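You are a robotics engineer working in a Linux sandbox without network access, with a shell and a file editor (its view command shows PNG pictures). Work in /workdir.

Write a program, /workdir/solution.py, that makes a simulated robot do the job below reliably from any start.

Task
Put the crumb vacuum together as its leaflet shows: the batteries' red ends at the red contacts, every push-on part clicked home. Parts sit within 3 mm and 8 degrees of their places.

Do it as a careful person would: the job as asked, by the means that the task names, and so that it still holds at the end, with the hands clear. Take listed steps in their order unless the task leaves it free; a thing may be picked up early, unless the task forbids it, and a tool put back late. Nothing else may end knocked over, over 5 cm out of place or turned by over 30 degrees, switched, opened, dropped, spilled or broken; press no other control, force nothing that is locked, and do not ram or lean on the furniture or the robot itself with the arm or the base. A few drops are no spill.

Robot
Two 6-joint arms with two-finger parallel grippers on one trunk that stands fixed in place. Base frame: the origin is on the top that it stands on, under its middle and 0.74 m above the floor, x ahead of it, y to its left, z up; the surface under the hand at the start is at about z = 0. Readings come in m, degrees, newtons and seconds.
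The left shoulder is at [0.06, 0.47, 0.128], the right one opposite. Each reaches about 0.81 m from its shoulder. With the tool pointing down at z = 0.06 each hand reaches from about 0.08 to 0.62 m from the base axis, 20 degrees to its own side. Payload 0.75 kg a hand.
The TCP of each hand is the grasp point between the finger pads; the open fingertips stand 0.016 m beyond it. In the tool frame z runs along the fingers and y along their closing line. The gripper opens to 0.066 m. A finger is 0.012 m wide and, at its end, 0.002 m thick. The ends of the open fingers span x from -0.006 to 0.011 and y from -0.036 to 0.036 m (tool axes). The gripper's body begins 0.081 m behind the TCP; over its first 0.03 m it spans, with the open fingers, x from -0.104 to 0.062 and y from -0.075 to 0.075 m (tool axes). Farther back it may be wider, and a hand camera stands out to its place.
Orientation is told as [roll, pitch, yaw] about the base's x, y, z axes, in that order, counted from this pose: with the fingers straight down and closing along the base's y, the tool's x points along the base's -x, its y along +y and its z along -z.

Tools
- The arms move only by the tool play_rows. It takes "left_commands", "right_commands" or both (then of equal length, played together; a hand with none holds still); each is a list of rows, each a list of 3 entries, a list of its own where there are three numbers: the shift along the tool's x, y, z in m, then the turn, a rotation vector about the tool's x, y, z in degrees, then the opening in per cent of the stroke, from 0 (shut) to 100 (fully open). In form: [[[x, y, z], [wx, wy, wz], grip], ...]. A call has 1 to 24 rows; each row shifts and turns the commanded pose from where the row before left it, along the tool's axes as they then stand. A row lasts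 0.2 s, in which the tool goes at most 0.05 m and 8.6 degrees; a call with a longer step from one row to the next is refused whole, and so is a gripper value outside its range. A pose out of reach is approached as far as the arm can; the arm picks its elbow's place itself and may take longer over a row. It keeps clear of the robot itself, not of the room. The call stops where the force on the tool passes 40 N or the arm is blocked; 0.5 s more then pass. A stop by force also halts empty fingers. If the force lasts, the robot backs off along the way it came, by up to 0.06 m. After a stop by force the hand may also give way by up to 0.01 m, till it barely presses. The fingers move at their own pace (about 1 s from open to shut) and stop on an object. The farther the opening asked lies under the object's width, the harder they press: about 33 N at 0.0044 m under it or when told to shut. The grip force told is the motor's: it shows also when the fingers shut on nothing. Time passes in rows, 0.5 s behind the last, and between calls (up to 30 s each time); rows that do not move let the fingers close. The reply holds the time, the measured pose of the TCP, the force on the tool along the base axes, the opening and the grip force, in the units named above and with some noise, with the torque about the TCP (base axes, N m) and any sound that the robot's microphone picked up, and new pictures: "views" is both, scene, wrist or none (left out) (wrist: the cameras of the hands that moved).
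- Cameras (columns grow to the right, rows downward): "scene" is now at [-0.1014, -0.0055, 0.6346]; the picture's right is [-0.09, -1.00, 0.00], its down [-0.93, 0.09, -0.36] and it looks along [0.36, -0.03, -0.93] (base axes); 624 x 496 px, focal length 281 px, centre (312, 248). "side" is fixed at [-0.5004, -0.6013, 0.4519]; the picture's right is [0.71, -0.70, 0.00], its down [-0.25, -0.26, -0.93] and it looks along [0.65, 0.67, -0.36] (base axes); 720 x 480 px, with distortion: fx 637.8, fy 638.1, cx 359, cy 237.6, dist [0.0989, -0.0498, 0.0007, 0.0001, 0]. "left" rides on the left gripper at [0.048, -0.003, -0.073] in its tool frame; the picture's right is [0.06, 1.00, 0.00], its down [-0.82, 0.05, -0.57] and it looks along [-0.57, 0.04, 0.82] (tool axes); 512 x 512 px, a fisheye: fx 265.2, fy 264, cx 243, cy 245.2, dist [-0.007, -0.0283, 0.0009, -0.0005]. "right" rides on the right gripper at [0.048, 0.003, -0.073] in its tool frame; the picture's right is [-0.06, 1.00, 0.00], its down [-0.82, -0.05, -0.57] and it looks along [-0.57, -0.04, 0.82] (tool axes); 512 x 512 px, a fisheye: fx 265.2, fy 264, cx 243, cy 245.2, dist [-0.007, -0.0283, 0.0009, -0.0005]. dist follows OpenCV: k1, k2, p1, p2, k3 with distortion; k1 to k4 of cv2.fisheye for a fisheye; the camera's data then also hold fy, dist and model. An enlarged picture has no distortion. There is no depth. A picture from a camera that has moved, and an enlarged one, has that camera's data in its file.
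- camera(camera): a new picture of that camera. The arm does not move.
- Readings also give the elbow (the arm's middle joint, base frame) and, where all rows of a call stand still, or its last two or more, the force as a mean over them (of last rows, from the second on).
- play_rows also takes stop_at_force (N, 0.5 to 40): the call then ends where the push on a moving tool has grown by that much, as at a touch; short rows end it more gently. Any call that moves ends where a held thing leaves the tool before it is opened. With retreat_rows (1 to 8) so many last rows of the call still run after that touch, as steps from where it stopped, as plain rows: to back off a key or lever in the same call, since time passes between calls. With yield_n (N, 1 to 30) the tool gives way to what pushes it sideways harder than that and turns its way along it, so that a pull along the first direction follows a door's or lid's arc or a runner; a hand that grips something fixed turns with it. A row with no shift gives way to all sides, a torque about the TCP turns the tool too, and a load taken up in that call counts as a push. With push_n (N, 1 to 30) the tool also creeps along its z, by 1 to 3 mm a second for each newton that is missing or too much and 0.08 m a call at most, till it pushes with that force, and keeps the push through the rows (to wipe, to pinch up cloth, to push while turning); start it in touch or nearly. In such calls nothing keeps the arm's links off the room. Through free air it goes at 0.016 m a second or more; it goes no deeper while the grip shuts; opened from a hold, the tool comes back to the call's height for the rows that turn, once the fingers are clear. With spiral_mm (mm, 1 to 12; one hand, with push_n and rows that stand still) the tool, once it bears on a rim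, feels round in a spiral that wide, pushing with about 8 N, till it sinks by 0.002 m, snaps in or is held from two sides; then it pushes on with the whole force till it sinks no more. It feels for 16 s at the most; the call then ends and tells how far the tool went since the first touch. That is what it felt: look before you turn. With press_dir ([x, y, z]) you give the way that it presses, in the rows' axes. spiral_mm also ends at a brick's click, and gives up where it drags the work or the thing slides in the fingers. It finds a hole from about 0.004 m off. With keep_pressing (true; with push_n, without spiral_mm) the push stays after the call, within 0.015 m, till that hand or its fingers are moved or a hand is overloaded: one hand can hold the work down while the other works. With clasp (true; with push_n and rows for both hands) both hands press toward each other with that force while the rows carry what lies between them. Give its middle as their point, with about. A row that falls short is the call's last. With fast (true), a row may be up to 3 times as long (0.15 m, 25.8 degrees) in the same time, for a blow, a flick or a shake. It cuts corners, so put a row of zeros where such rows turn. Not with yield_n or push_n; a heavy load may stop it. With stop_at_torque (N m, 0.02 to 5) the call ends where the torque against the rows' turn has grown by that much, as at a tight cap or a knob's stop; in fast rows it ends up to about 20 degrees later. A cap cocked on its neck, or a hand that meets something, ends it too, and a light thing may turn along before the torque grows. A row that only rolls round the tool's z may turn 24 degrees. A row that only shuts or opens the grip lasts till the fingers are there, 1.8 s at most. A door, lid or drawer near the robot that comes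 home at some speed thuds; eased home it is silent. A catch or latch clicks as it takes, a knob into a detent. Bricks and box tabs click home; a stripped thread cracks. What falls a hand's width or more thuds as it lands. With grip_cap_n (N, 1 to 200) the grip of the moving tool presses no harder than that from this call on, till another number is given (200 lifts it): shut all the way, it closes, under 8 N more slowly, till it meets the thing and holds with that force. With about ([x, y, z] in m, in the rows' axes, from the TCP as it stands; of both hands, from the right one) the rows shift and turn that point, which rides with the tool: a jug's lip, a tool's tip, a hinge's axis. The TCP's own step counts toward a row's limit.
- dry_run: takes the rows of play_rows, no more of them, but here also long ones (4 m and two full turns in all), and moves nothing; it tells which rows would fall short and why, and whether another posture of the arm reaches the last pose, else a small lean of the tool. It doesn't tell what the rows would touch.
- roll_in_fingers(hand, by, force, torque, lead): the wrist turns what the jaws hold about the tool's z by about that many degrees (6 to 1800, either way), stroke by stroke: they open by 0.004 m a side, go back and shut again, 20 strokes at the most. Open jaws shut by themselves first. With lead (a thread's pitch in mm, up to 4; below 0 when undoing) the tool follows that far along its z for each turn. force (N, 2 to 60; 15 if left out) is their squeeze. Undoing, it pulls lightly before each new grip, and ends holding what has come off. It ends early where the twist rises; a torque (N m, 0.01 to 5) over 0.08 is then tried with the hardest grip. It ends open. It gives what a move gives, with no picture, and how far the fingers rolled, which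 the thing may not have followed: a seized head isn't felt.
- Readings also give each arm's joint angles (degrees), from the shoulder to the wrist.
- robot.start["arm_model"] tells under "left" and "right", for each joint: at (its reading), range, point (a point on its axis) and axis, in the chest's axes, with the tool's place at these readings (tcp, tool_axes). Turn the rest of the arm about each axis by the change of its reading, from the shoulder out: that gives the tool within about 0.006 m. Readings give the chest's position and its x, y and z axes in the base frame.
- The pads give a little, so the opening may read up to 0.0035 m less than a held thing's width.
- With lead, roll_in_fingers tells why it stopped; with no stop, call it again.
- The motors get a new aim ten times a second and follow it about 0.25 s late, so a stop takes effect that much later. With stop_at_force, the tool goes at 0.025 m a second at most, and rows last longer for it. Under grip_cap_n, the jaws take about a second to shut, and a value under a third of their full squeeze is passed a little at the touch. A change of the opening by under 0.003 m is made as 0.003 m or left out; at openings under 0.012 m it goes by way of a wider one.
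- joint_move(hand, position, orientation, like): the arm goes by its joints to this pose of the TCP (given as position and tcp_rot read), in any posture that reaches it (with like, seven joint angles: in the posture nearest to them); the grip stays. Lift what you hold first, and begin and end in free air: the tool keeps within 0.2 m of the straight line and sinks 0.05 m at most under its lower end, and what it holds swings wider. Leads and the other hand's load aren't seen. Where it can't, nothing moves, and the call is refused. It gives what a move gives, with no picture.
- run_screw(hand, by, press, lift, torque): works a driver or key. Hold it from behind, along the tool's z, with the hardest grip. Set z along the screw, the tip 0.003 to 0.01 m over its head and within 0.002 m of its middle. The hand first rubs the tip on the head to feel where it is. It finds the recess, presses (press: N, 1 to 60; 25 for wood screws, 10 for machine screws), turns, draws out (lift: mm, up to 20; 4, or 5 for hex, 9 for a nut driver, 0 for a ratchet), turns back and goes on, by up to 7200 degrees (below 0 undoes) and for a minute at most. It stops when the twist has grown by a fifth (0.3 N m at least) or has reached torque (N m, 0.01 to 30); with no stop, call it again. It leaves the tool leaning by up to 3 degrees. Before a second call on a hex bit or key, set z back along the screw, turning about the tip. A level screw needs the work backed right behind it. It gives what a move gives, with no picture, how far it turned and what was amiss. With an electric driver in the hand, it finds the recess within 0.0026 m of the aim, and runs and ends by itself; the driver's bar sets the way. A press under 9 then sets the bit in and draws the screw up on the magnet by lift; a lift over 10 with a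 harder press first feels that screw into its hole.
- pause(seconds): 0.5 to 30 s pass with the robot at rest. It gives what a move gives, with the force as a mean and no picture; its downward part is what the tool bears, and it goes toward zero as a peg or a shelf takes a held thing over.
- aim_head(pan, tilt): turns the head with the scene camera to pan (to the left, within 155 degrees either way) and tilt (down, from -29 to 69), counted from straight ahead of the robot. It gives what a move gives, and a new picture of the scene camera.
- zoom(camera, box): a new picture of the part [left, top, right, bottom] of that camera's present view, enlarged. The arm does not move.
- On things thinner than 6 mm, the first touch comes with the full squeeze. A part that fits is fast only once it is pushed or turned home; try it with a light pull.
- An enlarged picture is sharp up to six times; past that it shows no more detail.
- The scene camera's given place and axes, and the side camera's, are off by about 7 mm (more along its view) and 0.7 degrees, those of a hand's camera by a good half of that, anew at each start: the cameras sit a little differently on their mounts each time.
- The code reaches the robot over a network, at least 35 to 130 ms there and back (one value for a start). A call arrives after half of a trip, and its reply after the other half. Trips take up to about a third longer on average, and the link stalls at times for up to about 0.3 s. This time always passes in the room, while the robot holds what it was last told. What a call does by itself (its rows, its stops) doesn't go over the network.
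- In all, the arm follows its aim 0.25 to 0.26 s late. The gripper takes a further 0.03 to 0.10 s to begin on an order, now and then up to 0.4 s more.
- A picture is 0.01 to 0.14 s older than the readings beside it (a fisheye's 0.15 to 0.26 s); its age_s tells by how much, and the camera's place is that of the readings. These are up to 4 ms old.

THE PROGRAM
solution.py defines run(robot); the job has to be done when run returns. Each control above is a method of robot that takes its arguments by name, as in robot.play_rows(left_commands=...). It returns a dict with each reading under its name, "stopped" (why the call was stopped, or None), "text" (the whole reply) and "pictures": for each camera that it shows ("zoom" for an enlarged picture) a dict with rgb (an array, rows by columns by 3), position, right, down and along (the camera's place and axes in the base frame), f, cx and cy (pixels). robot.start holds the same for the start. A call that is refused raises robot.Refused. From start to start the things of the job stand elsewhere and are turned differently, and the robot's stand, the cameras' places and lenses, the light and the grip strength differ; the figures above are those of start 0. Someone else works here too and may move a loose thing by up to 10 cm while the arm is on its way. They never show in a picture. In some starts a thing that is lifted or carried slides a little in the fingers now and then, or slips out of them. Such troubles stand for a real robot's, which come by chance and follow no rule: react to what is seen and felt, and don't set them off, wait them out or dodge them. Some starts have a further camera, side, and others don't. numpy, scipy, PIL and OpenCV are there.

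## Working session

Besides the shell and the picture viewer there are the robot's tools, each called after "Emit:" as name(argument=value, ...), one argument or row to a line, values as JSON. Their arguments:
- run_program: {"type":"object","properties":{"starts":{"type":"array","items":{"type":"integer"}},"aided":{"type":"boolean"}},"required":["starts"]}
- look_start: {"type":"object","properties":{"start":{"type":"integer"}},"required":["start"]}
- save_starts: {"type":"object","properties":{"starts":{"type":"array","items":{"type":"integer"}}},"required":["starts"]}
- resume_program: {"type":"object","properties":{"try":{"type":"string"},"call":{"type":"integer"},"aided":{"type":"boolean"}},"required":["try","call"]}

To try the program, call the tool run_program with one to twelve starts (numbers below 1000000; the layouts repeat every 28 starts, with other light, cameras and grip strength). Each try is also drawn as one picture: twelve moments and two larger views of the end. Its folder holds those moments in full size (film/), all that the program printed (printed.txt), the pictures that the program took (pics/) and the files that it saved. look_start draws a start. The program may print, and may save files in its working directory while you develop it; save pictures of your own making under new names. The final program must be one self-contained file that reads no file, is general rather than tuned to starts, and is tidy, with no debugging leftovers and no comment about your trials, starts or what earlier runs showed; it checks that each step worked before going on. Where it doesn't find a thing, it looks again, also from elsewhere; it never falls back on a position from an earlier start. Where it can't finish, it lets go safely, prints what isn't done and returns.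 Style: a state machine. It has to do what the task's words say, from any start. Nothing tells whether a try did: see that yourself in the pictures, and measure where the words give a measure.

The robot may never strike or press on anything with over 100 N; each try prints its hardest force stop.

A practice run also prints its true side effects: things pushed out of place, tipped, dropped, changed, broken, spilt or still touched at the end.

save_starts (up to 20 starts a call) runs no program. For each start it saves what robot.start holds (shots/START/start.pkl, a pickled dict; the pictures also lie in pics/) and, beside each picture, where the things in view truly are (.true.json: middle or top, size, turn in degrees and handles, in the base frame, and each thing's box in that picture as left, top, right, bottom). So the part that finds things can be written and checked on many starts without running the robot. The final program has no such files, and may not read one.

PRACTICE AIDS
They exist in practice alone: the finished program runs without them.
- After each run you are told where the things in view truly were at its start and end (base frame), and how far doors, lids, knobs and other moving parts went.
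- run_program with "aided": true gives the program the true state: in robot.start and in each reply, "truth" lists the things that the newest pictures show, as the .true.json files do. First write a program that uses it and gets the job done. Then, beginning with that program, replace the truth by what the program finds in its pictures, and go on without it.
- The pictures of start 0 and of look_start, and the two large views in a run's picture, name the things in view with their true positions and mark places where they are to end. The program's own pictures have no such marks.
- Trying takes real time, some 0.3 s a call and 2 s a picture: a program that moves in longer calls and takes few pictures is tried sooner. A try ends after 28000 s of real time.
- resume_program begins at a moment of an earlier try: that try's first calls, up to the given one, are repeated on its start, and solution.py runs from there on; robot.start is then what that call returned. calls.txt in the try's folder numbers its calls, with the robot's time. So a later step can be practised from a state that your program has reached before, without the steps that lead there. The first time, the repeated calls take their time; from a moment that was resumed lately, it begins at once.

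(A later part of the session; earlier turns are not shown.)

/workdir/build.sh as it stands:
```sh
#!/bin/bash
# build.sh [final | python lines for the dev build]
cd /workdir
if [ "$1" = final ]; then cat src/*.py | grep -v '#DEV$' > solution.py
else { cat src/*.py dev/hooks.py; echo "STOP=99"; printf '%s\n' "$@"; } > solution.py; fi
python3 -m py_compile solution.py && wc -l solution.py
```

```bash
cd /workdir && cat src/e_arm.py
```

```text
# ---------------------------------------------------------------- the arms

STROKE = 66 * MM
TIP = np.array([5.3, 0, 15.4]) * MM                        # middle of the fingers' ends, tool frame
FINGER_EDGES = np.array([[(9.5, 0, 15.5), (1, 0, 15.1)], [(-1.4, 0.2, 12.4), (-21.1, 5.7, -41.1)],
                         [(9.2, 3.0, 13.5), (17.1, 19.1, -24.8)]]) * MM
FINGER = np.array([(11, 0, 15.6), (-0.5, 0, 15.2), (11, 2, 15.6), (-0.5, 2, 15.2), (-29, 6.7, -61), (-29, 34, -61),
                   (21, 5, -35), (20, 24, -35)]) * MM
KNUCKLE = np.array([(x, y, z) for x, z in ((25, -38), (31, -46), (31, -58), (-29, -61), (-29, -80), (31, -80))
                    for y in (5, 34)]) * MM
FRICTION = np.array([0.2, 0.6, 0.48, 0.12, 0.22, 0.33])    # degrees by which a turning joint trails
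STIFFNESS = np.array([400, 400, 290, 10, 10, 10])            # N m per radian
OFFSET_SPREAD = np.array([1.5, 0.8, 0.8, 2.5, 1.5, 2.5])   # degrees by which the joints' readings may be off
# How far the hand stands out, in mm, at some distances behind the fingers' ends: toward the camera,
# away from it, and sideways from each finger's inner face.
HAND_BACK, HAND_FRONT, HAND_REAR, HAND_SIDE = np.array(
    [(0, 11, 0.5, 2), (50, 21, 19, 24), (53, 31, 20, 34), (86, 31, 29, 34), (87, 62, 104, 75)]).T * MM


class Setback(Exception):
    """A step didn't go as planned."""


def both_fingers(points, width):
    """Points given on one finger, for each of the two at this opening."""
    return [(points + (0, width / 2, 0)) * (1, side, 1) for side in (-1, 1)]


def clearance(tool, opening, points, spread=0.0):
    """How far the hand keeps off the points, each of which may lie up to spread to one side."""
    x, y, z = apply(inverse(tool), points).T
    front, rear, side = (np.interp(TIP[2] - z, HAND_BACK, out) for out in (HAND_FRONT, HAND_REAR, HAND_SIDE))
    beside = np.max([x - front, -x - rear, np.abs(y) - np.minimum(side + opening / 2, HAND_SIDE[-1])], 0)
    return float(np.min(np.maximum(beside - spread, z - TIP[2]), initial=1.0))


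class Chain:
    """The joints of one arm, in degrees."""

    def __init__(self, start, side):
        model = start['arm_model'][side]
        chest = pose(nearest_rotation(np.transpose(start['chest axes'])), start['chest position'])
        self.real = [k for k, axis in enumerate(model['axis']) if any(axis)]
        self.axes = unit(np.array(model['axis'])[self.real]) @ chest[:3, :3].T
        self.points = apply(chest, np.array(model['point'])[self.real])
        self.rest = np.array(model['at'])[self.real]
        self.limits = np.array(model['range'])[self.real]
        self.tool = chest @ pose(nearest_rotation(np.transpose(model['tool_axes'])), model['tcp'])
        self.shoulder = self.points[1]

    def motion(self, q):
        """The tool's pose, and how it shifts and turns for a degree of each joint."""
        T, axes, points = np.eye(4), [], []
        for axis, point, angle in zip(self.axes, self.points, np.radians(q - self.rest)):
            axes.append(T[:3, :3] @ axis)
            points.append(T[:3, :3] @ point + T[:3, 3])
            R = rotation_by(axis * angle)
            T = T @ pose(R, point - R @ point)
        T = T @ self.tool
        return T, np.radians(np.vstack([np.cross(axes, T[:3, 3] - np.array(points)).T, np.transpose(axes)]))

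    def place(self, q):
        return self.motion(q)[0]

    def solve(self, goal, q):
        """The joint angles nearest to q that come closest to the goal."""
        for _ in range(25):
            T, J = self.motion(q)
            miss = np.concatenate([(goal - T)[:3, 3], rotation_vector(goal[:3, :3] @ T[:3, :3].T)])
            if np.abs(miss).max() < 1e-5:
                break
            step = np.linalg.solve(J.T @ J + 1e-10 * np.eye(6), J.T @ miss)
            q = q + step / max(1, np.abs(step).max() / 25)
        return q

    def posture(self, goal):
        """The joint angles for the goal with the wrist bent the usual way, or None if it is out of reach."""
        wrist = apply(goal, (0, 0, -0.2))
        swing = wrap(heading(wrist - self.shoulder) - heading(self.points[4] - self.shoulder))
        q = np.array([wrap(self.rest[0] + swing * self.axes[0][2]), 10, 100, 0, 70, 0])
        q = max((q + (0, 0, 0, 0, 0, roll) for roll in (-135, -45, 45, 135)),
                key=lambda q: np.trace(self.place(q)[:3, :3].T @ goal[:3, :3]))
        q = wrap(self.solve(goal, q))
        inside = np.all((q > self.limits[:, 0] + 5) & (q < self.limits[:, 1] - 5)) and q[4] > 8 and abs(q[3]) < 110
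        return q if inside and np.abs(self.place(q) - goal).max() < 1e-3 else None


class Arm:
    """One arm with its hand and camera.  Its poses are true ones: the readings, put right by
    what the camera has seen of things whose height and tilt are known."""

    def __init__(self, robot, side):
        self.robot, self.side = robot, side
        self.chain = Chain(robot.start, side)
        self.offsets, self.sightings = np.zeros(6), []
        self.lens = robot.start['pictures'][side]
        self.mount = self.given_mount = None
        self.opening, self.clicked = STROKE, False
        self.sense = np.zeros(6)
        self.read(robot.start)
        self.command, self.aim = self.chain.place(self.joints), self.joints

    # ---- readings

    def read(self, reply):
        told = pose(from_rpy(reply[self.side + '_tcp_rot']), reply[self.side + '_position'])
        self.joints = self.chain.solve(told, np.array(reply[self.side + '_joint angles'])[self.chain.real])
        self.width = reply[self.side + '_gripper_width']
        self.force = np.array(reply[self.side + '_wrist_force'])
        self.clicked = self.clicked or 'snap' in reply['text'] or 'click' in reply['text']
        dev_read(self, reply)  #DEV
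        return reply

    @property
    def tool(self):
        return self.chain.place(self.joints + self.offsets)

    @property
    def goal(self):
        """Where the tool was last told to be."""
        return self.chain.place(self.aim + self.offsets)

    def facing(self, point, swing=0.0):
        """The fingers straight down over a point, the camera on the shoulder's side, then swung round."""
        return from_rpy([0, 0, heading(point - self.chain.shoulder) + swing])

    # ---- moving

    def course(self, goals, step):
        """Joint readings along straight lines through the goals."""
        q, course = self.aim + self.offsets, []
        for goal in goals:
            start, first = self.chain.place(q), q
            near = np.abs(goal - start)[:3, :3].max() < 0.15 and np.abs(goal - start)[:3, 3].max() < 0.1
            last = self.chain.solve(goal, q) if near else self.chain.posture(goal)
            if last is None:
                raise Setback(f'the {self.side} hand cannot reach a pose')
            way = (goal - start)[:3, 3]
            n = int(max(np.linalg.norm(way) / step, np.abs(last - first).max() / 7) + 1)
            for share in np.arange(1, n + 1) / n:
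                R = self.chain.place(first + share * (last - first))[:3, :3]
                q = self.chain.solve(pose(R, start[:3, 3] + share * way), q)
                course.append(q - self.offsets)
        return course

    def row(self, start, end):
        step = inverse(start) @ end
        return [step[:3, 3].tolist(), np.degrees(rotation_vector(step[:3, :3])).tolist(), 100 * self.opening / STROKE]

    def reaches(self, goals):
        """Whether the robot can go through the goals without meeting itself."""
        try:
            course = self.course(goals, 0.08)
        except Setback:
            return False
        places = [self.command] + [self.chain.place(q) for q in course[::-1][::len(course) // 24 + 1][::-1]]
        rows = [self.row(a, b) for a, b in zip(places, places[1:])]
        try:
            return 'fall short' not in self.robot.dry_run(**{self.side + '_commands': rows})['text']
        except self.robot.Refused:
            return False

    def held_at(self, q, lead=0.0):
        """The command that holds the joints at these readings against their sag, with a lead in degrees."""
        stretch = apart(self.chain.place(q)[:3, 3], self.chain.shoulder)
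        return self.chain.place(q + (0, -2.5 * stretch, -0.25, 0, 0, 0) + lead)

    def rows_to(self, command):
        """Rows that take the commanded pose there."""
        step = inverse(self.command) @ command
        spin = rotation_vector(step[:3, :3])
        n = int(max(np.linalg.norm(step[:3, 3]) / 0.049, np.degrees(np.linalg.norm(spin)) / 8.5) + 1)
        places = [self.command @ pose(rotation_by(spin * k / n), step[:3, 3] * k / n) for k in range(n + 1)]
        self.command = command
        return [self.row(a, b) for a, b in zip(places, places[1:])]

    def follow(self, course, stay=False):
        """Plays joint readings, each joint led by as much as friction makes it trail.  Where the arm is
        to stay, the lead ends once it is there, or it would creep on."""
        rows = []
        for q in list(course) + [course[-1]] * 2 * stay:
            self.sense = np.where(np.abs(q - self.aim) > 0.02, np.sign(q - self.aim), self.sense)
            self.aim = q
            rows += self.rows_to(self.held_at(q, self.sense * FRICTION))
        if stay:
            rows += self.rows_to(self.held_at(self.aim))
        for k in range(0, len(rows), 24):
            self.play(rows[k:k + 24])

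    def play(self, rows, **options):
        reply = self.read(self.robot.play_rows(**{self.side + '_commands': rows}, **options))
        if reply['stopped'] or 'out of reach' in reply['text']:
            self.anchor()
            raise Setback(reply['stopped'] or f'the {self.side} hand fell short')
        return reply

    def anchor(self):
        """Makes the place where the tool stands its commanded pose."""
        self.aim, self.command = self.joints, self.chain.place(self.joints)
        self.sense = np.zeros(6)
        try:
            self.read(self.robot.joint_move(hand=self.side, position=self.command[:3, 3].tolist(),
                                            orientation=to_rpy(self.command[:3, :3]).tolist()))
        except self.robot.Refused:
            pass

    def go(self, *goals, step=0.03, stay=False):
        self.follow(self.course(goals, step), stay)

    def rise(self, height, step=0.012):
        self.go(moved(self.goal, height * UP), step=step, stay=True)

    def nudge(self, offset):
        self.play(self.rows_to(moved(self.command, offset)))
        self.aim = self.joints

    def glide(self, goal, point=TIP):
        """Lowers a point of the tool exactly to its place at the goal.  The joints keep sliding one way,
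        so that they trail evenly, and each short step puts right what the one before has strayed.
        It comes in from the outside, since an outward step would turn the elbow back."""
        target = apply(goal, point)
        out = unit(flat(target - self.chain.shoulder))
        across = np.cross(UP, out)
        height = (apply(self.tool, point) - target)[2] - 3 * MM
        upper, lower = (self.chain.solve(moved(goal, z * UP + 2.5 * MM * out), self.joints + self.offsets) - self.offsets
                        for z in (height + 3 * MM, height))
        sense = np.where(np.abs(lower - upper) > 0.03, np.sign(lower - upper), 0)
        self.play(self.rows_to(self.held_at(lower, sense * FRICTION)))
        level, drag = self.command[2, 3] - height, 0.0
        for _ in range(40):
            miss = target - apply(self.tool, point)
            behind = level - miss[2] - self.command[2, 3]
            dev_glide(self, miss, behind, across)  #DEV
            if miss[2] > -0.6 * MM:
                break
            if behind > 7 * MM:
                raise Setback(f'something is in the way of the {self.side} hand')
            drop = np.clip(-0.3 * miss[2], 1.2 * MM, 5 * MM)
            before, drag = drag, np.sign(miss @ across) * 0.8 * MM * (abs(miss @ across) > 0.4 * MM)
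            self.nudge(min(0.5 * miss @ out, 0.25 * drop) * out + (0.5 * miss @ across + drag - before) * across
                       - drop * UP)
        self.aim = self.joints

    def push(self, goal, point, force, entry=1.0, beyond=2.5 * MM):
        """Goes on from a glide straight down to the goal, and where it is held up bears down harder,
        up to the force.  Higher than entry over the goal it doesn't force its way.  Gives the height left."""
        start, top = self.command, (apply(self.tool, point) - apply(goal, point))[2]
        J = np.degrees(self.chain.motion(self.joints)[1])
        lean = np.degrees(-(J[:3] + np.cross(J[3:].T, goal[:3, :3] @ point).T)[2] / STIFFNESS)
        height, bearing_down, self.clicked = top, 0, False
        while height > -beyond and bearing_down <= (force if height < entry else min(force, 9)):
            line = moved(start, (height - top - 2 * MM) * UP)
            self.play(self.rows_to(self.chain.place(self.chain.solve(line, self.joints) + lean * bearing_down)))
            before, height = height, (apply(self.tool, point) - apply(goal, point))[2]
            dev_push(self, goal, point, bearing_down)  #DEV
            if self.clicked and height < 2 * MM:
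                break
            if before - height < 0.6 * MM:
                bearing_down += 3 if bearing_down < 9 else 5
            elif before - height > 2.5 * MM:
                bearing_down = max(bearing_down - 3, 0)
        self.ease()
        return height

    def ease(self):
        """Takes the load off the joints where they stand."""
        self.aim = self.joints
        self.play(self.rows_to(self.held_at(self.aim)))

    def grip(self, opening):
        self.opening = float(np.clip(opening, 0, STROKE))
        self.play([self.row(self.command, self.command)] * 2)

    # ---- seeing

    def look(self, point=None, radius=1.0):
        """A picture from the hand's camera, enlarged round the point if that gains detail."""
        picture = None
        if point is not None:
            whole = View(self.lens, self.tool @ self.mount)
            middle, half = whole.project(point), max(radius * whole.pixels_per_metre(point), 45)
            box = np.clip([middle - half, middle + half], 0, whole.width - 1).ravel()
            if half < 125 and min(box[2:] - box[:2]) > half:
                picture = self.robot.zoom(camera=self.side, box=[int(b) for b in box])['pictures']['zoom']
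        if picture is None:
            picture = self.robot.camera(camera=self.side)['pictures'][self.side]
        self.joints = self.chain.solve(camera_pose(picture) @ inverse(self.given_mount), self.joints)
        view = View(picture, self.tool @ self.mount)
        for corners in both_fingers(FINGER, self.width) + both_fingers(KNUCKLE, self.width):
            view.hide(apply(self.tool, corners))
        return view

    def find_fingers(self):
        """Learns how the camera sits on the hand from the outlines of the fingers at two openings."""
        shots = []
        for opening in (0.4 * STROKE, STROKE):
            self.grip(opening)
            picture = self.play([self.row(self.command, self.command)], views='wrist')['pictures'][self.side]
            given = self.given_mount = inverse(self.chain.place(self.joints)) @ camera_pose(picture)
            lines = np.concatenate(both_fingers(FINGER_EDGES, self.width))
            shots.append((View(picture, given), *along_lines(lines, 1.2 * MM)))
        steps = np.arange(-12, 12.1, 1.0) * MM
        shifts = np.stack(np.meshgrid(steps[3:-3], steps[3:-3], steps[::2]), -1).reshape(-1, 3)
        score = 0
        for view, points, tangents in shots:
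            normals = drawn(view, np.eye(4), points[::4], tangents[::4])[1]
            pixels = view.project(points[::4] - (shifts @ given[:3, :3].T)[:, None])
            score = score + np.tanh(view.contrast(pixels, normals * 1.5) / 0.6).mean(1)
        x = np.concatenate([shifts[score.argmax()], np.zeros(3)])
        spread = np.concatenate([np.array([2.5, 2.5, 4]) * MM, np.radians([0.3] * 3)])

        def seen(view, points, x):
            view.T = given @ pose(rotation_by(x[3:]), x[:3])
            return view.project(points)

        for reach in (6, 4, 3, 2, 2):
            normal, side = np.diag(spread ** -2), -x / spread ** 2
            for view, points, tangents in shots:
                J = np.stack([seen(view, points, x + e * 1e-5) - seen(view, points, x) for e in np.eye(6)], -1) / 1e-5
                pixels, normals = drawn(view, np.eye(4), points, tangents)
                way, strength = nearest_edges(view, pixels, normals, reach)
                J = (J * normals[..., None]).sum(1)
                Jw = J.T * strength / (1 + (way / (0.4 * reach)) ** 2) ** 2
                normal, side = normal + Jw @ J, side + Jw @ way
            x = x + np.linalg.solve(normal, side)
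        self.mount = given @ pose(rotation_by(x[3:]), x[:3])

    def learn(self, mark, seen, place, doubt):
        """Takes in the seen pose of an upright thing and puts the joints' readings right.  All poses with the same
        mark show one spot, which lies at place to within doubt (mm along each axis)."""
        self.sightings.append((mark, self.joints, inverse(self.tool) @ seen, np.array(place), np.array(doubt) * MM))
        marks = list({s[0]: s for s in self.sightings}.values())
        x = np.concatenate([self.offsets] + [s[3] for s in marks])
        prior = np.concatenate([np.zeros(6)] + [s[3] for s in marks])
        spread = np.concatenate([OFFSET_SPREAD] + [s[4] for s in marks])
        scale = np.array([0.6 * MM] * 3 + [np.radians(0.5)] * 2)
        for width in (50, 10, 4, 3, 3):
            normal, side = np.diag(spread ** -2), (prior - x) / spread ** 2
            for name, q, held, _, _ in self.sightings:
                k = 6 + 3 * [s[0] for s in marks].index(name)
                tool, motion = self.chain.motion(q + x[:6])
                T, J = tool @ held, np.zeros((5, len(x)))
                J[:3, :6] = motion[:3] + np.cross(motion[3:].T, (T - tool)[:3, 3]).T
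                J[3:, :6] = np.cross(motion[3:].T, T[:3, 2]).T[:2]
                J[:3, k:k + 3] = -np.eye(3)
                miss = np.concatenate([x[k:k + 3] - T[:3, 3], -T[:2, 2]]) / scale
                weight = 1 / (1 + miss @ miss / width ** 2)
                J = J / scale[:, None]
                normal, side = normal + weight * J.T @ J, side + weight * J.T @ miss
            x = x + np.linalg.solve(normal, side)
        self.offsets = x[:6]
        return self.tool @ self.sightings[-1][2]
```

```bash
cd /workdir && cat src/f_scene.py src/g_steps.py
```

```text
# ---------------------------------------------------------------- the scene

# Tints, as log ratios to the table's colour: brightness, red against green, blue against green;
# then how much the brightness varies.
ORANGE, RED = (-0.27, 0.46, -0.55, 0.25), (-0.5, 0.75, 0.04, 0.3)
BLUE, TEAL = (-0.4, -0.3, 0.45, 0.25), (-0.4, -0.77, 0.09, 0.25)
WHITE, GREY, DARK = (0.25, -0.03, 0.08, 0.15), (-0.33, -0.03, 0.11, 0.2), (-0.7, -0.05, 0.08, 0.45)
WORK_AREA = ((-0.07, 0.38), (-0.52, 0.46))


def likeness(tones, tint):
    """How well tones, counted from the table's, agree with a tint: from 0 to 1."""
    told = np.stack([tones.mean(-1), tones[..., 0] - tones[..., 1], tones[..., 2] - tones[..., 1]], -1)
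    spread = (tint[3], 0.04 + 0.25 * abs(tint[1]), 0.04 + 0.25 * abs(tint[2]))
    return np.exp(-0.5 * (((told - tint[:3]) / spread) ** 2).sum(-1))


def standing(shape):
    return [shift(z=-shape.bottom)]


def on_its_side(shape):
    return [lying(shape.radius * UP, yaw) @ shift(z=-shape.middle[2]) for yaw in range(0, 360, 12)]


class Part:
    """A thing of the job.  patches: (tint, radius, height) of rings on it, in mm, by which it is told from
    others; rests: the poses that it can take on a floor at the origin.  T is where the head last saw it."""

    def __init__(self, name, shape, patches, rests):
        self.name, self.shape, self.rests = name, shape, rests
        self.patches = [(tint, circle(r * MM, z * MM)) for tint, r, z in patches]
        self.surface = shape.surface()
        self.T = None

    def middle(self, T=None):
        return apply(self.T if T is None else T, self.shape.middle)

    def overlaps(self, T, other):
        return apart(self.middle(T), other.middle()) < 0.8 * (self.shape.radius + other.shape.radius)


class Scene:
    """What the head camera has seen of the table."""

    def __init__(self, robot):
        self.robot = robot
        self.lens = robot.start['pictures']['scene']
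        self.views, self.trays, self.table = [], {}, None

    def zoom(self, xs, ys):
        whole = View(self.lens, camera_pose(self.lens))
        corners = whole.project([(x, y, z) for x in xs for y in ys for z in (0, 0.05)])
        box = np.clip([corners.min(0), corners.max(0)], 0, (whole.width - 1, whole.height - 1))
        picture = self.robot.zoom(camera='scene', box=[int(b) for b in box.ravel()])['pictures']['zoom']
        return View(picture, camera_pose(picture))

    def photograph(self):
        """Takes enlarged pictures of the table's middle and sides, and finds the trays in them."""
        xs, (right, left) = WORK_AREA
        self.views = [self.zoom(xs, ys) for ys in ((-0.22, 0.22), (0.02, left), (right, -0.04))]
        bare = [(x, y, 0) for x in np.arange(0.06, 0.34, 0.01) for y in np.arange(-0.09, 0.1, 0.01)]
        self.table = np.median(self.views[0].sample(self.views[0].tone, self.views[0].project(bare)), 0)
        for side, view, y in (('left', self.views[1], 0.24), ('right', self.views[2], -0.24)):
            starts = [upright((0.16, y, 0), yaw) for yaw in np.arange(-20, 20.1, 2)]
            found = max((fit(view, TRAYS[side], T, (10, 10, 0, 0, 3), reach=3 * MM)
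                         for T in best_matches(view, TRAYS[side], starts, 0.1)), key=lambda f: f.support)
            note('tray', side, found.support, found.T[:3, 3], heading(found.T[:, 0]))  #DEV
            if found.support > 0.3:
                self.trays[side] = found.T

    def floor(self, point):
        """The height of the table or tray under a point."""
        inside = [np.all(np.abs(apply(inverse(T), point)[:2]) < (0.133, 0.128)) for T in self.trays.values()]
        return TRAY_FLOOR * any(inside)

    def tinted(self, view, part, T):
        """How well the picture's colours agree with the part lying at T."""
        return min((np.median(likeness(view.sample(view.tone, view.project(apply(T, ring))) - self.table, tint))
                    for tint, ring in part.patches), default=1.0)

    def find(self, part, others, rests=None):
        """Looks for a part all over the table, but not where the others are."""
        rests, best, spacing = rests or part.rests, Fit(None), 0.05
        spots = np.array([(x, y, 0) for x in np.arange(*WORK_AREA[0], spacing) + spacing / 2
                          for y in np.arange(*WORK_AREA[1], spacing) + spacing / 2])
        nearest = np.argmin([np.abs(v.project(spots)[:, 0] / v.width - 0.5) for v in self.views], 0)
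        for k, view in enumerate(self.views):
            here = spots[nearest == k]
            for tint, ring in part.patches:
                window = (int((spacing + 2 * ring[0, 0]) * view.pixels_per_metre(spots.mean(0))),) * 2
                amount = cv2.blur((likeness(view.tone - self.table, tint) > 0.3).astype(np.float32), window)
                if len(here):
                    here = here[view.sample(amount, view.project(here + part.middle(rests[0]))) > 0.01]

            def wanted(T):
                free = apart(part.middle(T), (0, 0)) > 0.05 + 0.8 * part.shape.radius
                return (free and self.tinted(view, part, T) > 0.1
                        and not any(part.overlaps(T, other) for other in others))

            starts = [moved(rest, spot + self.floor(spot) * UP) for spot in here for rest in rests]
            if starts:
                found = search(view, part.shape, starts, 0.6 * spacing, (10, 10, 1, 3, 0), keep=6, wanted=wanted)
                note('  find', part.name, k, len(here), found.support, found.T[:3, 3], self.tinted(view, part, found.T))  #DEV
                if found.support > best.support and wanted(found.T):
                    best = found
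        part.T = best.T if best.support > 0.45 else None
        return part.T is not None


# ---------------------------------------------------------------- the leaflet's steps

def from_above(height, yaws=range(0, 360, 15)):
    """Grips on a standing part with the fingers' ends at a height in mm: poses of the tool in the part's frame."""
    return [upright(height * MM * UP, yaw) @ pose(TOOL_DOWN) @ shift(*-TIP) for yaw in yaws]


def across(along, depth, yaw, lean=0):
    """A grip across a lying part, the fingers' ends so many mm along its axis and under it.  At yaw 0 the
    camera is toward the part's bottom; a lean takes the wrist away from the camera's side."""
    turned = pose(from_rpy([0, 0, yaw]) @ turn([0, 1, 0], lean), np.array([along, 0, -depth]) * MM)
    return inverse(lying((0, 0, 0), 0)) @ turned @ shift(*-TIP)


class Step:
    """One part put on its base.  Lengths are given in mm.

    seat: the part's pose in the base's frame; entry: how far over the seat it can first touch;
    grips: ways to hold it; width: its thickness there; shut: how far the fingers close, if it is soft;
    force: how hard it may be pushed while so held; short: how far over its seat it is let go;
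    press: where the fingertips push it home, as (height over its origin, opening); None if it only lies in place."""

    def __init__(self, part, side, base, seat, entry, grips, width, press, shut=0, force=34, short=0):
        self.part, self.side, self.base, self.seat, self.grips = part, side, base, seat, grips
        self.entry, self.width, self.shut, self.short = entry * MM, width * MM, shut * MM, short * MM
        self.press, self.force = press and np.array(press) * MM, force


def leaflet():
    """The dust pot, and the steps that build the vacuum on it."""
    pot = Part('dust pot', POT, [], standing(POT))
    valve = Part('inlet valve', VALVE, [(ORANGE, 8, 10)], standing(VALVE))
    mesh = Part('mesh filter', FILTER, [(BLUE, 42.3, 8)], standing(FILTER))
    housing = Part('fan housing', HOUSING, [(WHITE, 36, 12)], standing(HOUSING))
    fan = Part('fan wheel', FAN, [(RED, 17, 5)], standing(FAN))
    deck = Part('battery deck', DECK, [(GREY, 42, 14)], standing(DECK))
    motor = Part('motor', MOTOR, [(DARK, 8, 12)], on_its_side(MOTOR) + standing(MOTOR))
    shell = Part('top shell', SHELL, [(TEAL, 36, 30)], standing(SHELL))
    button = Part('push button', BUTTON, [(WHITE, 4, 20)], standing(BUTTON))
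    batteries = [
        Step(Part(name, BATTERY, [(RED, 2, 18), (DARK, 2, -8)], on_its_side(BATTERY)), 'right', deck,
             lying((sign * 28 * MM, 0, 20.9 * MM), sign * 90), 12,
             [across(16, 3, 0), across(-16, 3, 180)], 14, (7, 0), force=3)
        for name, sign in (('first battery', 1), ('second battery', -1))]
    return pot, [
        Step(valve, 'left', pot, shift(z=12 * MM), 6, from_above(3), 29.6, (10, 14), shut=25, force=9),
        Step(mesh, 'left', pot, shift(z=29 * MM), 13, from_above(5, (0, 180)), 6, None, force=14),
        Step(housing, 'left', pot, shift(z=34 * MM), 8, from_above(13.3), 5, (12, 44)),
        Step(fan, 'left', housing, shift(z=12 * MM), 8.5, from_above(11.5), 14.1, None, force=14),
        Step(deck, 'right', housing, shift(z=27 * MM), 5, from_above(17, (0, 180)), 31.2, (13.9, 40)),
        Step(motor, 'right', deck, shift(z=14 * MM), 18, [across(18, 4, 0, 30)], 24, (26, 0), force=3, short=5),
        *batteries,
        Step(shell, 'right', deck, shift(z=8 * MM), 6, from_above(40), 41.8, (49.9, 31)),
        Step(button, 'right', shell, shift(z=38 * MM), 12, from_above(13), 22.9, (20, 0))]
```

```bash
cd /workdir && cat src/h_job.py; cat dev/hooks.py; cat resume.py
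```

```text
# ---------------------------------------------------------------- the job

PARKED = {side: pose(TOOL_DOWN, (0.27, y, 0.25)) for side, y in (('left', 0.42), ('right', -0.42))}
FINGER_ROOM = 5 * MM        # between each open finger and the part
GOOD_FIT = 0.42


def at_height(T, z):
    return moved(T, (z - T[2, 3]) * UP)


class Job:
    """The state machine: each state is a method that returns the next one."""

    def __init__(self, robot):
        self.robot, self.scene = robot, Scene(robot)
        self.arms = {side: Arm(robot, side) for side in PARKED}
        self.pot, self.todo = leaflet()
        self.placed = {self.pot: np.eye(4)}     # the parts in place, and their poses in the pot's frame
        self.stack = {}                         # for each hand, the pot's pose as it measured it
        self.drift = {side: np.zeros(3) for side in PARKED}     # from the head's places to each hand's
        self.surveys = 0
        self.found = self.held = None
        self.home = False

    @property
    def step(self):
        return self.todo[0]

    @property
    def arm(self):
        return self.arms[self.step.side]

    def run(self):
        state = self.prepare
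        state = dev_job(self, state)  #DEV
        while state:
            dev_state(self, state)  #DEV
            state = state()

    # ---- room to move

    def obstacles(self, arm, but=None):
        """Points on all that stands on the table, as this hand would measure them."""
        loose = [step.part for step in self.todo if step.part is not but and step.part.T is not None]
        points = [apply(part.T, part.surface) for part in loose]
        points += [apply(T, TRAYS[side].surface()) for side, T in self.scene.trays.items()]
        stack = self.stack.get(arm.side, moved(self.pot.T, self.drift[arm.side]))
        built = [apply(stack @ T, part.surface) for part, T in self.placed.items()]
        return np.concatenate([p + self.drift[arm.side] for p in points] + built)

    def lifted(self, arm, tool, points, margin=10 * MM, spread=20 * MM):
        """The lowest pose, from this one straight up, at which the hand and its load clear the points."""
        points = points[np.hypot(*(points - tool[:3, 3])[:, :2].T) < 0.25]
        if self.held is not None:
            load = apply(tool @ self.held, self.step.part.surface)
            middle = load.mean(0)
            under = np.hypot(*(points - middle)[:, :2].T) < np.hypot(*(load - middle)[:, :2].T).max() + spread
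            tool = moved(tool, max(points[under, 2].max(initial=TRAY_FLOOR) + margin - load[:, 2].min(), 0) * UP)
        while clearance(tool, arm.opening, points, spread) < margin:
            tool = moved(tool, 4 * MM * UP)
        return tool

    def travel(self, arm, goal):
        """Goes to the goal over all that is in the way, as low as is safe."""
        points = self.obstacles(arm, None if self.held is None else self.step.part)
        line = [arm.goal] + [arm.chain.place(q + arm.offsets) for q in arm.course([goal], 0.04)]
        needed = [self.lifted(arm, T, points)[2, 3] for T in line]
        for least in (0, 0.12, 0.18):
            heights = [max(least, *needed[max(k - 1, 0):k + 2]) for k in range(len(line))]
            path = [at_height(T, z) for T, z in zip(line, heights)] + [goal]
            if arm.reaches(path):
                arm.go(path[0], step=0.015)
                return arm.go(*path[1:], step=0.045, stay=True)
        raise Setback(f'the {arm.side} hand has no way to its goal')

    def park(self, arm):
        if np.abs(arm.goal - PARKED[arm.side]).max() > 0.02:
            self.travel(arm, PARKED[arm.side])

    # ---- measuring with a hand's camera

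    def built(self):
        """The parts in place that can show, as one shape in the pot's frame."""
        wide = [part for part in self.placed if part.shape.radius > 0.05]
        parts = wide[:-1] + list(self.placed)[list(self.placed).index(wide[-1]):]
        return Assembly([(part.shape if part.shape is DECK and part is wide[-1] else part.shape.turned,
                          self.placed[part]) for part in parts])

    def seat(self):
        return self.stack[self.arm.side] @ self.placed[self.step.base] @ self.step.seat

    def measure(self, arm, shape, guess, radius, covers=(), depths=(0,), turns=(0,), slack=(10, 10, 3, 3, 0),
                variants=None):
        """Fits the shape within radius of the guess in a new picture; its height may be off by any of the
        depths (mm) and its heading by any of the turns."""
        middle = apply(guess, shape.middle)
        view = arm.look(middle, shape.size + radius)
        starts = [upright(middle + depth * MM * UP, angle) @ shift(*-middle) @ guess
                  for depth in depths for angle in turns]
        found = max((search(view, variant, starts, radius, slack, covers) for variant in variants or [shape]),
                    key=lambda f: f.support)
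        dev_fit(arm, shape, view, guess, found, covers)  #DEV
        if found.support < GOOD_FIT:
            raise Setback('a part is not where it was expected')
        return found

    def measure_load(self, arm, radius=4 * MM, depths=(0, -3, 3)):
        step, variants = self.step, None
        if step.shut:
            shares = np.minimum(arm.width / step.width + np.arange(-0.01, 0.045, 0.01), 1)
            variants = [step.part.shape.squashed(share) for share in np.unique(shares)]
            self.held = self.held @ upright((0, 0, 0), heading(inverse(self.held)[:, 0]))
        found = self.measure(arm, step.part.shape, arm.tool @ self.held, radius, depths=depths,
                             slack=(3, 3, 3, 4, 0), variants=variants)
        self.held = inverse(arm.tool) @ found.T

    def measure_stack(self, arm, radius, covers=(), slack=(10, 10, 1.5, 0.7, 0)):
        """Measures what is built.  The tilt that it seems to have is kept: it is the hand's own error."""
        shape, last = self.built(), self.stack[arm.side]
        guess = upright(apply(last, shape.top * UP) - shape.top * UP, heading(last[:, 0]))
        T = self.measure(arm, shape, guess, radius, covers, slack=slack).T
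        spin = heading(guess[:, 0]) - heading(T[:, 0])
        self.stack[arm.side] = T @ upright((0, 0, 0), spin - wrap(spin, 180) * bool(shape.period))

    # ---- planning

    def placements(self, held):
        """The tool's poses that put the part, so held, on its seat: the easiest first."""
        arm, step = self.arm, self.step
        seat = self.seat()
        if tilt_of(seat) > 45:
            down = inverse(held)[:3, 2]
            rolls = [np.degrees(np.arctan2(-down[1], down[0]))]
        else:
            rolls = range(0, 360, 10)
        options = []
        for roll in rolls:
            tool = seat @ upright((0, 0, 0), roll) @ inverse(held)
            q = arm.chain.posture(moved(tool, 0.03 * UP))
            if q is not None:
                leaning = angle_between(tool[:3, 2], -UP) > 45
                options.append((abs(q[4] - 45) + 0.3 * abs(q[5]) if leaning else abs(q[5]), tool))
        return [tool for _, tool in sorted(options, key=lambda option: option[0])]

    def grasps(self, T, grips):
        """The tool's poses that grip the part at T clear of all else: the best first."""
        arm, step = self.arm, self.step
        points, options = self.obstacles(arm, step.part), []
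        for grip in grips:
            tool = T @ grip
            q = arm.chain.posture(tool)
            room = clearance(tool, step.width + 2 * FINGER_ROOM, points)
            if q is not None and room > -2 * MM:
                options.append((abs(q[5]) / 30 - min(room / MM, 5) * 3, tool))
        return [tool for _, tool in sorted(options, key=lambda option: option[0])]

    # ---- the states

    def prepare(self):
        for arm in self.arms.values():
            arm.go(at_height(arm.goal, 0.25), PARKED[arm.side], step=0.045)
            arm.anchor()
            arm.find_fingers()
        return self.survey

    def survey(self):
        """The head finds the pot and the loose parts."""
        if self.surveys:
            for arm in self.arms.values():
                self.park(arm)
        self.surveys += 1
        self.scene.photograph()
        seen = []
        for part in sorted([self.pot] + [step.part for step in self.todo], key=lambda p: (not p.patches, -p.shape.size)):
            if self.scene.find(part, seen):
                seen.append(part)
        dev_survey(self)  #DEV
        return self.calibrate

    def calibrate(self):
        """The hand looks at the pot from several sides, to learn by how much its readings are off."""
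        arm = self.arm
        if arm.side in self.stack:
            return self.locate
        for other in self.arms.values():
            if other is not arm:
                self.park(other)
        shape, guess, depths, radius = self.built(), self.pot.T, (0, -5, 5, -10, 10, -15, 15), 0.035
        arm.grip(STROKE)
        for swing, lean in ((0, 0), (-55, 0), (50, 0), (0, -20)):
            R = arm.facing(guess[:3, 3], swing) @ turn([0, 1, 0], lean)
            self.travel(arm, pose(R, apply(guess, shape.top * UP) - R @ (0.015, 0, 0.06)))
            found = self.measure(arm, shape, guess, radius, depths=depths, slack=(10, 10, 10, 4, 0))
            top = arm.learn(self.surveys, found.T @ shift(z=shape.top), apply(self.pot.T, shape.top * UP), (8, 8, 0.3))
            guess, depths, radius = upright(top[:3, 3] - shape.top * UP), (0, -4, 4), 0.012
        self.stack[arm.side] = guess
        self.drift[arm.side] = flat((guess - self.pot.T)[:3, 3])
        return self.locate

    def locate(self):
        """The hand measures the next part from above."""
        arm, step, part = self.arm, self.step, self.step.part
        guess = moved(part.T, self.drift[arm.side])
        arm.grip(STROKE)
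        tool = self.grasps(guess, step.grips)[0]
        over = pose(arm.facing(part.middle(guess), wrap(heading(-tool[:3, 0]) - heading(tool[:3, 3] - arm.chain.shoulder))))
        over = moved(over, flat(part.middle(guess)) + (0.055 + apply(guess, part.surface)[:, 2].max()) * UP)
        self.travel(arm, self.lifted(arm, over, self.obstacles(arm)))
        turns = (0, -8, 8) if tilt_of(guess) > 45 else (0,)
        self.found = self.measure(arm, part.shape, guess, 0.022, depths=(0, -4, 4), turns=turns).T
        self.drift[arm.side] = flat(part.middle(self.found) - part.middle())
        return self.pick

    def pick(self):
        arm, step, part = self.arm, self.step, self.step.part
        grip = next(inverse(self.found) @ tool for tool in self.grasps(self.found, step.grips)
                    if self.placements(inverse(tool) @ self.found) and arm.reaches([moved(tool, 0.04 * UP), tool]))
        tool = self.found @ grip
        over = (apply(self.found, part.surface)[:, 2].max() - apply(tool, TIP)[2] + 14 * MM) * UP
        arm.go(moved(tool, over), step=0.02, stay=True)
        self.found = self.measure(arm, part.shape, self.found, 4 * MM).T
        tool = self.level(self.found, tool @ inverse(grip)) @ grip
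        arm.grip(step.width + 2 * FINGER_ROOM)
        arm.glide(tool)
        note('  at grip', (arm.tool - tool)[:3, 3] / MM, arm.force)  #DEV
        arm.grip(step.shut)
        note('  width', arm.width / MM, (arm.tool - tool)[:3, 3] / MM)  #DEV
        if not step.width - 6 * MM < arm.width < step.width + 1.5 * MM:
            raise Setback(f'the fingers missed the {part.name}')
        self.held = inverse(arm.tool) @ self.level(self.found, tool @ inverse(grip))
        self.held[1, 3] = 0
        arm.rise(0.02, step=5 * MM)
        self.measure_load(arm)
        return self.carry

    def level(self, T, like):
        """The measured pose of a resting part, set level and spun as the other pose is."""
        if tilt_of(T) > 45:
            middle = self.step.part.shape.middle
            return lying(apply(T, middle), heading(T[:, 2])) @ shift(*-middle)
        yaw, period = heading(like[:, 0]), self.step.part.shape.period
        return upright(T[:3, 3], yaw + (wrap(heading(T[:, 0]) - yaw, period) if period == 180 else 0))

    def carry(self):
        """Takes the part to its base and measures the two against each other."""
        arm, step = self.arm, self.step
        wide = step.part.shape.radius > 0.04
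        tool = self.placements(self.held)[0]
        over = moved(tool, (step.entry + 20 * MM) * UP - 20 * MM * wide * unit(flat(tool[:3, 0])))
        self.travel(arm, self.lifted(arm, over, self.obstacles(arm, step.part), 6 * MM, 0))
        self.measure_load(arm)
        covers = [(step.part.shape, arm.tool @ self.held)]
        leaning = angle_between(tool[:3, 2], -UP) > 45
        self.measure_stack(arm, 1 * MM if wide else 5 * MM, covers,
                           (1, 1, 0.3, 0.3, 0) if wide else (4, 4, 4, 3, 0) if leaning else (3, 3, 1.5, 0.7, 0))
        return self.insert

    def insert(self):
        arm, step = self.arm, self.step
        tool, axis = self.placements(self.held)[0], self.stack[arm.side][:3, 2]
        point = apply(self.held, step.part.shape.bottom * UP * (tilt_of(step.seat) < 45))
        arm.go(at_height(tool, arm.goal[2, 3]), step=0.008, stay=True)
        arm.glide(moved(tool, (step.entry + 2 * MM) * axis), point)
        left = arm.push(moved(tool, step.short * UP), point, step.force, step.entry - step.short - 3 * MM,
                        0 if step.short else 1.5 * MM)
        note('  left', left / MM, arm.clicked)  #DEV
        self.found, self.home = arm.tool @ self.held, arm.clicked or step.press is None
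        arm.grip(step.width + (4 * MM if step.part.shape is BATTERY else 2 * FINGER_ROOM))
        self.held = None
        arm.go(arm.goal @ shift(z=-0.03), step=6 * MM)
        return self.check

    def over_seat(self, height, opening):
        """The fingers straight down with their ends at a height over the seat, turned as they press the part."""
        arm, seat = self.arm, self.seat()
        R = arm.facing(seat[:3, 3])
        if self.step.base.shape is DECK and tilt_of(seat) > 45 or self.step.part.shape is DECK:
            along = heading(self.found[:, 2] if tilt_of(seat) > 45 else self.found[:, 0])
            R = turn(UP, wrap(along - heading(R[:, 0]), 180)) @ R
        return pose(R, seat[:3, 3] + height * UP) @ shift(*-TIP)

    def check(self):
        arm, step, part = self.arm, self.step, self.step.part
        seat = self.seat()
        top = apply(self.found, part.surface)[:, 2].max()
        arm.go(at_height(arm.goal, max(arm.goal[2, 3], top + 0.04)), step=0.015)
        arm.opening = STROKE
        self.travel(arm, moved(self.over_seat(top - seat[2, 3] + 0.04, STROKE), (0, 0, 0)))
        covers = [(self.built(), self.stack[arm.side])]
        guess = at_height(self.level(self.found, self.found), seat[2, 3])
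        depths = np.arange(0, (self.found - seat)[2, 3] / MM + 4, 3)
        self.found = self.measure(arm, part.shape, guess, 5 * MM, covers, depths, slack=(5, 5, 3, 3, 0)).T
        note('  sits', (self.found - seat)[:3, 3] / MM, angle_between(self.found[:3, 2], seat[:3, 2]))  #DEV
        if not self.home:
            return self.press
        spin = heading(self.found[:, 0]) - heading(seat[:, 0]) if part.shape is DECK else 0
        self.placed[part] = self.placed[step.base] @ step.seat @ upright((0, 0, 0), spin)
        self.measure_stack(arm, 4 * MM)
        self.todo.pop(0)
        return self.calibrate if self.todo and not dev_stop(self) else None

    def press(self):
        arm, (height, opening) = self.arm, self.step.press
        tool = moved(self.over_seat(height, opening), flat((self.found - self.seat())[:3, 3]))
        proud = max((self.found - self.seat())[2, 3], 0)
        arm.opening = opening
        arm.go(moved(tool, (proud + 18 * MM) * UP), step=0.01, stay=True)
        arm.grip(opening)
        arm.glide(moved(tool, (proud + 2.5 * MM) * UP))
        left = arm.push(tool, TIP, 34, beyond=4 * MM)
        note('  left', left / MM, arm.clicked)  #DEV
        self.home, self.found = True, moved(self.found, -proud * UP)
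        arm.rise(0.02, step=6 * MM)
        return self.check


def run(robot):
    Job(robot).run()


import pickle, sys, time, traceback
np.set_printoptions(precision=2, suppress=True, linewidth=170)
DEV = dict(log=[], fits=[], truth={}, t=0.0, n=0, surveys=[], snaps=[])
LOG = open('log.txt', 'w')
def note(*a, loud=False):
    dev_flush()
    line = ' '.join(str(np.round(x, 3)) if isinstance(x, (float, np.floating)) else str(x) for x in a)
    LOG.write(line + '\n'); LOG.flush()
    if loud: print(line)
def dev_read(arm, reply):
    DEV['t'] = reply['time']
    cmd = getattr(arm, 'command', None)
    DEV['log'].append((arm.side, reply['time'], None if cmd is None else arm.chain.solve(cmd, arm.joints), arm.joints, arm.force, reply[arm.side + '_moment'], arm.width, DEV.get('state')))
    if cmd is not None: DEV.setdefault('lag', []).append((arm.side, reply['time'], sys._getframe(3).f_code.co_name, sys._getframe(4).f_code.co_name, arm.aim, arm.sense, DEV['log'][-1][2], arm.joints))
    extra = [l for l in reply['text'].split('\n') if not l.startswith(('time', 'left_', 'right_', 'chest', 'head', 'left joints', 'right joints', 'truth')) and l.strip()]
    if extra and reply['time'] > 0 and extra != ['heard: snap']: note('  TEXT', DEV['t'], ' | '.join(extra)[:300])
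class Spy:
    def __init__(s, r): s.r = r
    def __getattr__(s, k):
        f = getattr(s.r, k)
        if not callable(f) or k == 'Refused': return f
        def g(**kw):
            out = f(**kw); DEV['n'] += 1
            if out.get('pictures'): DEV['pic'] = list(out['pictures'].values())[0]
            t = out.get('truth')
            if t: DEV['truth'] = t['things'] if isinstance(t, dict) else t
            return out
        return g
RESUME = None
def dev_pack(x, job):
    if isinstance(x, Part): return ('#part', x.name)
    if isinstance(x, Step): return ('#step', x.part.name)
    if isinstance(x, dict): return ('#dict', [(dev_pack(k, job), dev_pack(v, job)) for k, v in x.items()])
    if isinstance(x, (list, tuple)): return type(x)(dev_pack(v, job) for v in x)
    return x.copy() if isinstance(x, np.ndarray) else x
def dev_unpack(x, parts, steps):
    if isinstance(x, tuple) and len(x) == 2 and isinstance(x[0], str) and x[0][:1] == '#':
        if x[0] == '#dict': return {dev_unpack(k, parts, steps): dev_unpack(v, parts, steps) for k, v in x[1]}
        return (parts if x[0] == '#part' else steps)[x[1]]
    if isinstance(x, (list, tuple)): return type(x)(dev_unpack(v, parts, steps) for v in x)
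    return x
def dev_snapshot(job, state):
    keep = lambda o, skip: dev_pack({k: v for k, v in vars(o).items() if k not in skip}, job)
    return dict(state=state.__name__, call=DEV['n'], t=DEV['t'], job=keep(job, ('robot', 'scene', 'arms')), scene=keep(job.scene, ('robot', 'lens', 'views')),
                arms={s: keep(a, ('robot', 'chain', 'lens')) for s, a in job.arms.items()}, parts={n: keep(p, ('name', 'shape', 'rests', 'patches', 'surface')) for n, p in DEV['parts'].items()})
def dev_job(job, state):
    DEV['job'] = job; steps = {s.part.name: s for s in job.todo}; parts = DEV['parts'] = {n: s.part for n, s in steps.items()}; parts[job.pot.name] = job.pot
    if RESUME is None: return state
    snap = RESUME['snap']; put = lambda o, d: vars(o).update(dev_unpack(d, parts, steps))
    put(job, snap['job']); put(job.scene, snap['scene']); DEV['n'], DEV['t'] = snap['call'], snap['t']
    for s, d in snap['arms'].items(): put(job.arms[s], d)
    for n, d in snap['parts'].items(): put(parts[n], d)
    return getattr(job, snap['state'])
def dev_state(job, state):
    DEV['state'] = state.__name__; DEV['snaps'].append(dev_snapshot(job, state))
    note('== [%d] %s %s t=%.0f call=%d cpu=%.0f' % (len(DEV['snaps']) - 1, state.__name__, job.todo[0].part.name if job.todo else '', DEV['t'], DEV['n'], time.process_time()))
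def true_of(part, near):
    c = [t for t in DEV['truth'] if part.name.split()[-1] in t['name'] and 'centre' in t]
    return min(c, key=lambda t: np.linalg.norm(np.array(t['centre']) - near)) if c else None
def dev_shape(shape):
    if isinstance(shape, Assembly): return [(dev_shape(s), T) for s, T in shape.members]
    for k, v in globals().items():
        if isinstance(v, Shape) and v is shape: return k
        if isinstance(v, Shape) and v.turned is shape: return k + '.turned'
def dev_fit(arm, shape, view, guess, found, covers):
    part = DEV['job'].pot if isinstance(shape, Assembly) else next(p for p in DEV['parts'].values() if p.shape is shape)
    t = true_of(part, part.middle(found.T))
    DEV['fits'].append(dict(name=part.name, state=DEV['state'], jpg=cv2.imencode('.png', view.rgb)[1], pic={k: v for k, v in DEV['pic'].items() if k != 'rgb'}, T=view.T, hidden=np.packbits(view.hidden), guess=guess, found=found.T, support=found.support, shape=dev_shape(shape), covers=[(dev_shape(s), T) for s, T in covers], tool=arm.tool, truth=t))
    note('  fit#%d' % (len(DEV['fits']) - 1), part.name, 'sup %.2f n %d' % (found.support, found.count), 'at', (part.middle(found.T) / MM).round(1), 'd', ((part.middle(found.T) - part.middle(guess)) / MM).round(1), 'tilt %.1f' % tilt_of(found.T), *(('true', np.array(t['centre']) / MM, t['tilt']) if t else ()))
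def dev_survey(job):
    DEV['surveys'].append([dict(rgb=v.rgb, f=v.f[0], cx=v.c[0], cy=v.c[1], position=v.eye, right=v.T[:3, 0], down=v.T[:3, 1], along=v.T[:3, 2]) for v in job.scene.views])
    for p in [job.pot] + [s.part for s in job.todo]: note('  head', p.name, None if p.T is None else p.middle() / MM)
def dev_stop(job): return len(job.placed) > STOP
TRACE = []
def dev_flush():
    if TRACE: line = ' '.join(TRACE); TRACE.clear(); note('   ', line)
def dev_glide(arm, miss, behind, round_):
    TRACE.append('%s%.1f(%.1f,%.1f|%.0f)' % ('' if TRACE else 'glide ', -miss[2] / MM, -miss @ round_ / MM, -miss @ np.cross(round_, UP) / MM, behind / MM))
def dev_push(arm, goal, point, F):
    e = (apply(arm.tool, point) - apply(goal, point)) / MM
    if TRACE and TRACE[0].startswith('glide'): dev_flush()
    TRACE.append('%sF%d:%.1f(%.1f,%.1f|%.0fN)%s' % ('' if TRACE else 'push ', F, e[2], e[0], e[1], arm.force[2], '!' * arm.clicked))
_run = run
def run(robot):
    spy = Spy(robot)
    if RESUME: spy.start = RESUME['start']
    start = dict(spy.start); start['pictures'] = {k: dict(p, rgb=np.zeros_like(p['rgb'])) for k, p in start['pictures'].items() if k != 'side'}
    try: _run(spy)
    except Exception: note(traceback.format_exc()[-600:], loud=True)
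    finally:
        for k in ('job', 'pic', 'parts'): DEV.pop(k, None)
        DEV['start'] = start
        pickle.dump(DEV, open('data.pkl', 'wb'))
# resume.py run snapshot [python lines]: builds a dev solution that resumes there
import sys,pickle,glob,zlib,base64,subprocess
run=glob.glob('/workdir/runs/%s*'%sys.argv[1]); assert len(run)==1,run
d=pickle.load(open(run[0]+'/data.pkl','rb')); snap=d['snaps'][int(sys.argv[2])]
blob=base64.b64encode(zlib.compress(pickle.dumps(dict(snap=snap,start=d['start'])))).decode()
open('/workdir/v/resume.txt','w').write("import zlib,base64\nRESUME=pickle.loads(zlib.decompress(base64.b64decode('%s')))\n"%blob)
subprocess.run(['/workdir/build.sh']+sys.argv[3:]); open('/workdir/solution.py','a').write(open('/workdir/v/resume.txt').read())
print('try',run[0].split('/')[-1],'call',snap['call'],snap['state'],'t',snap['t'])
```

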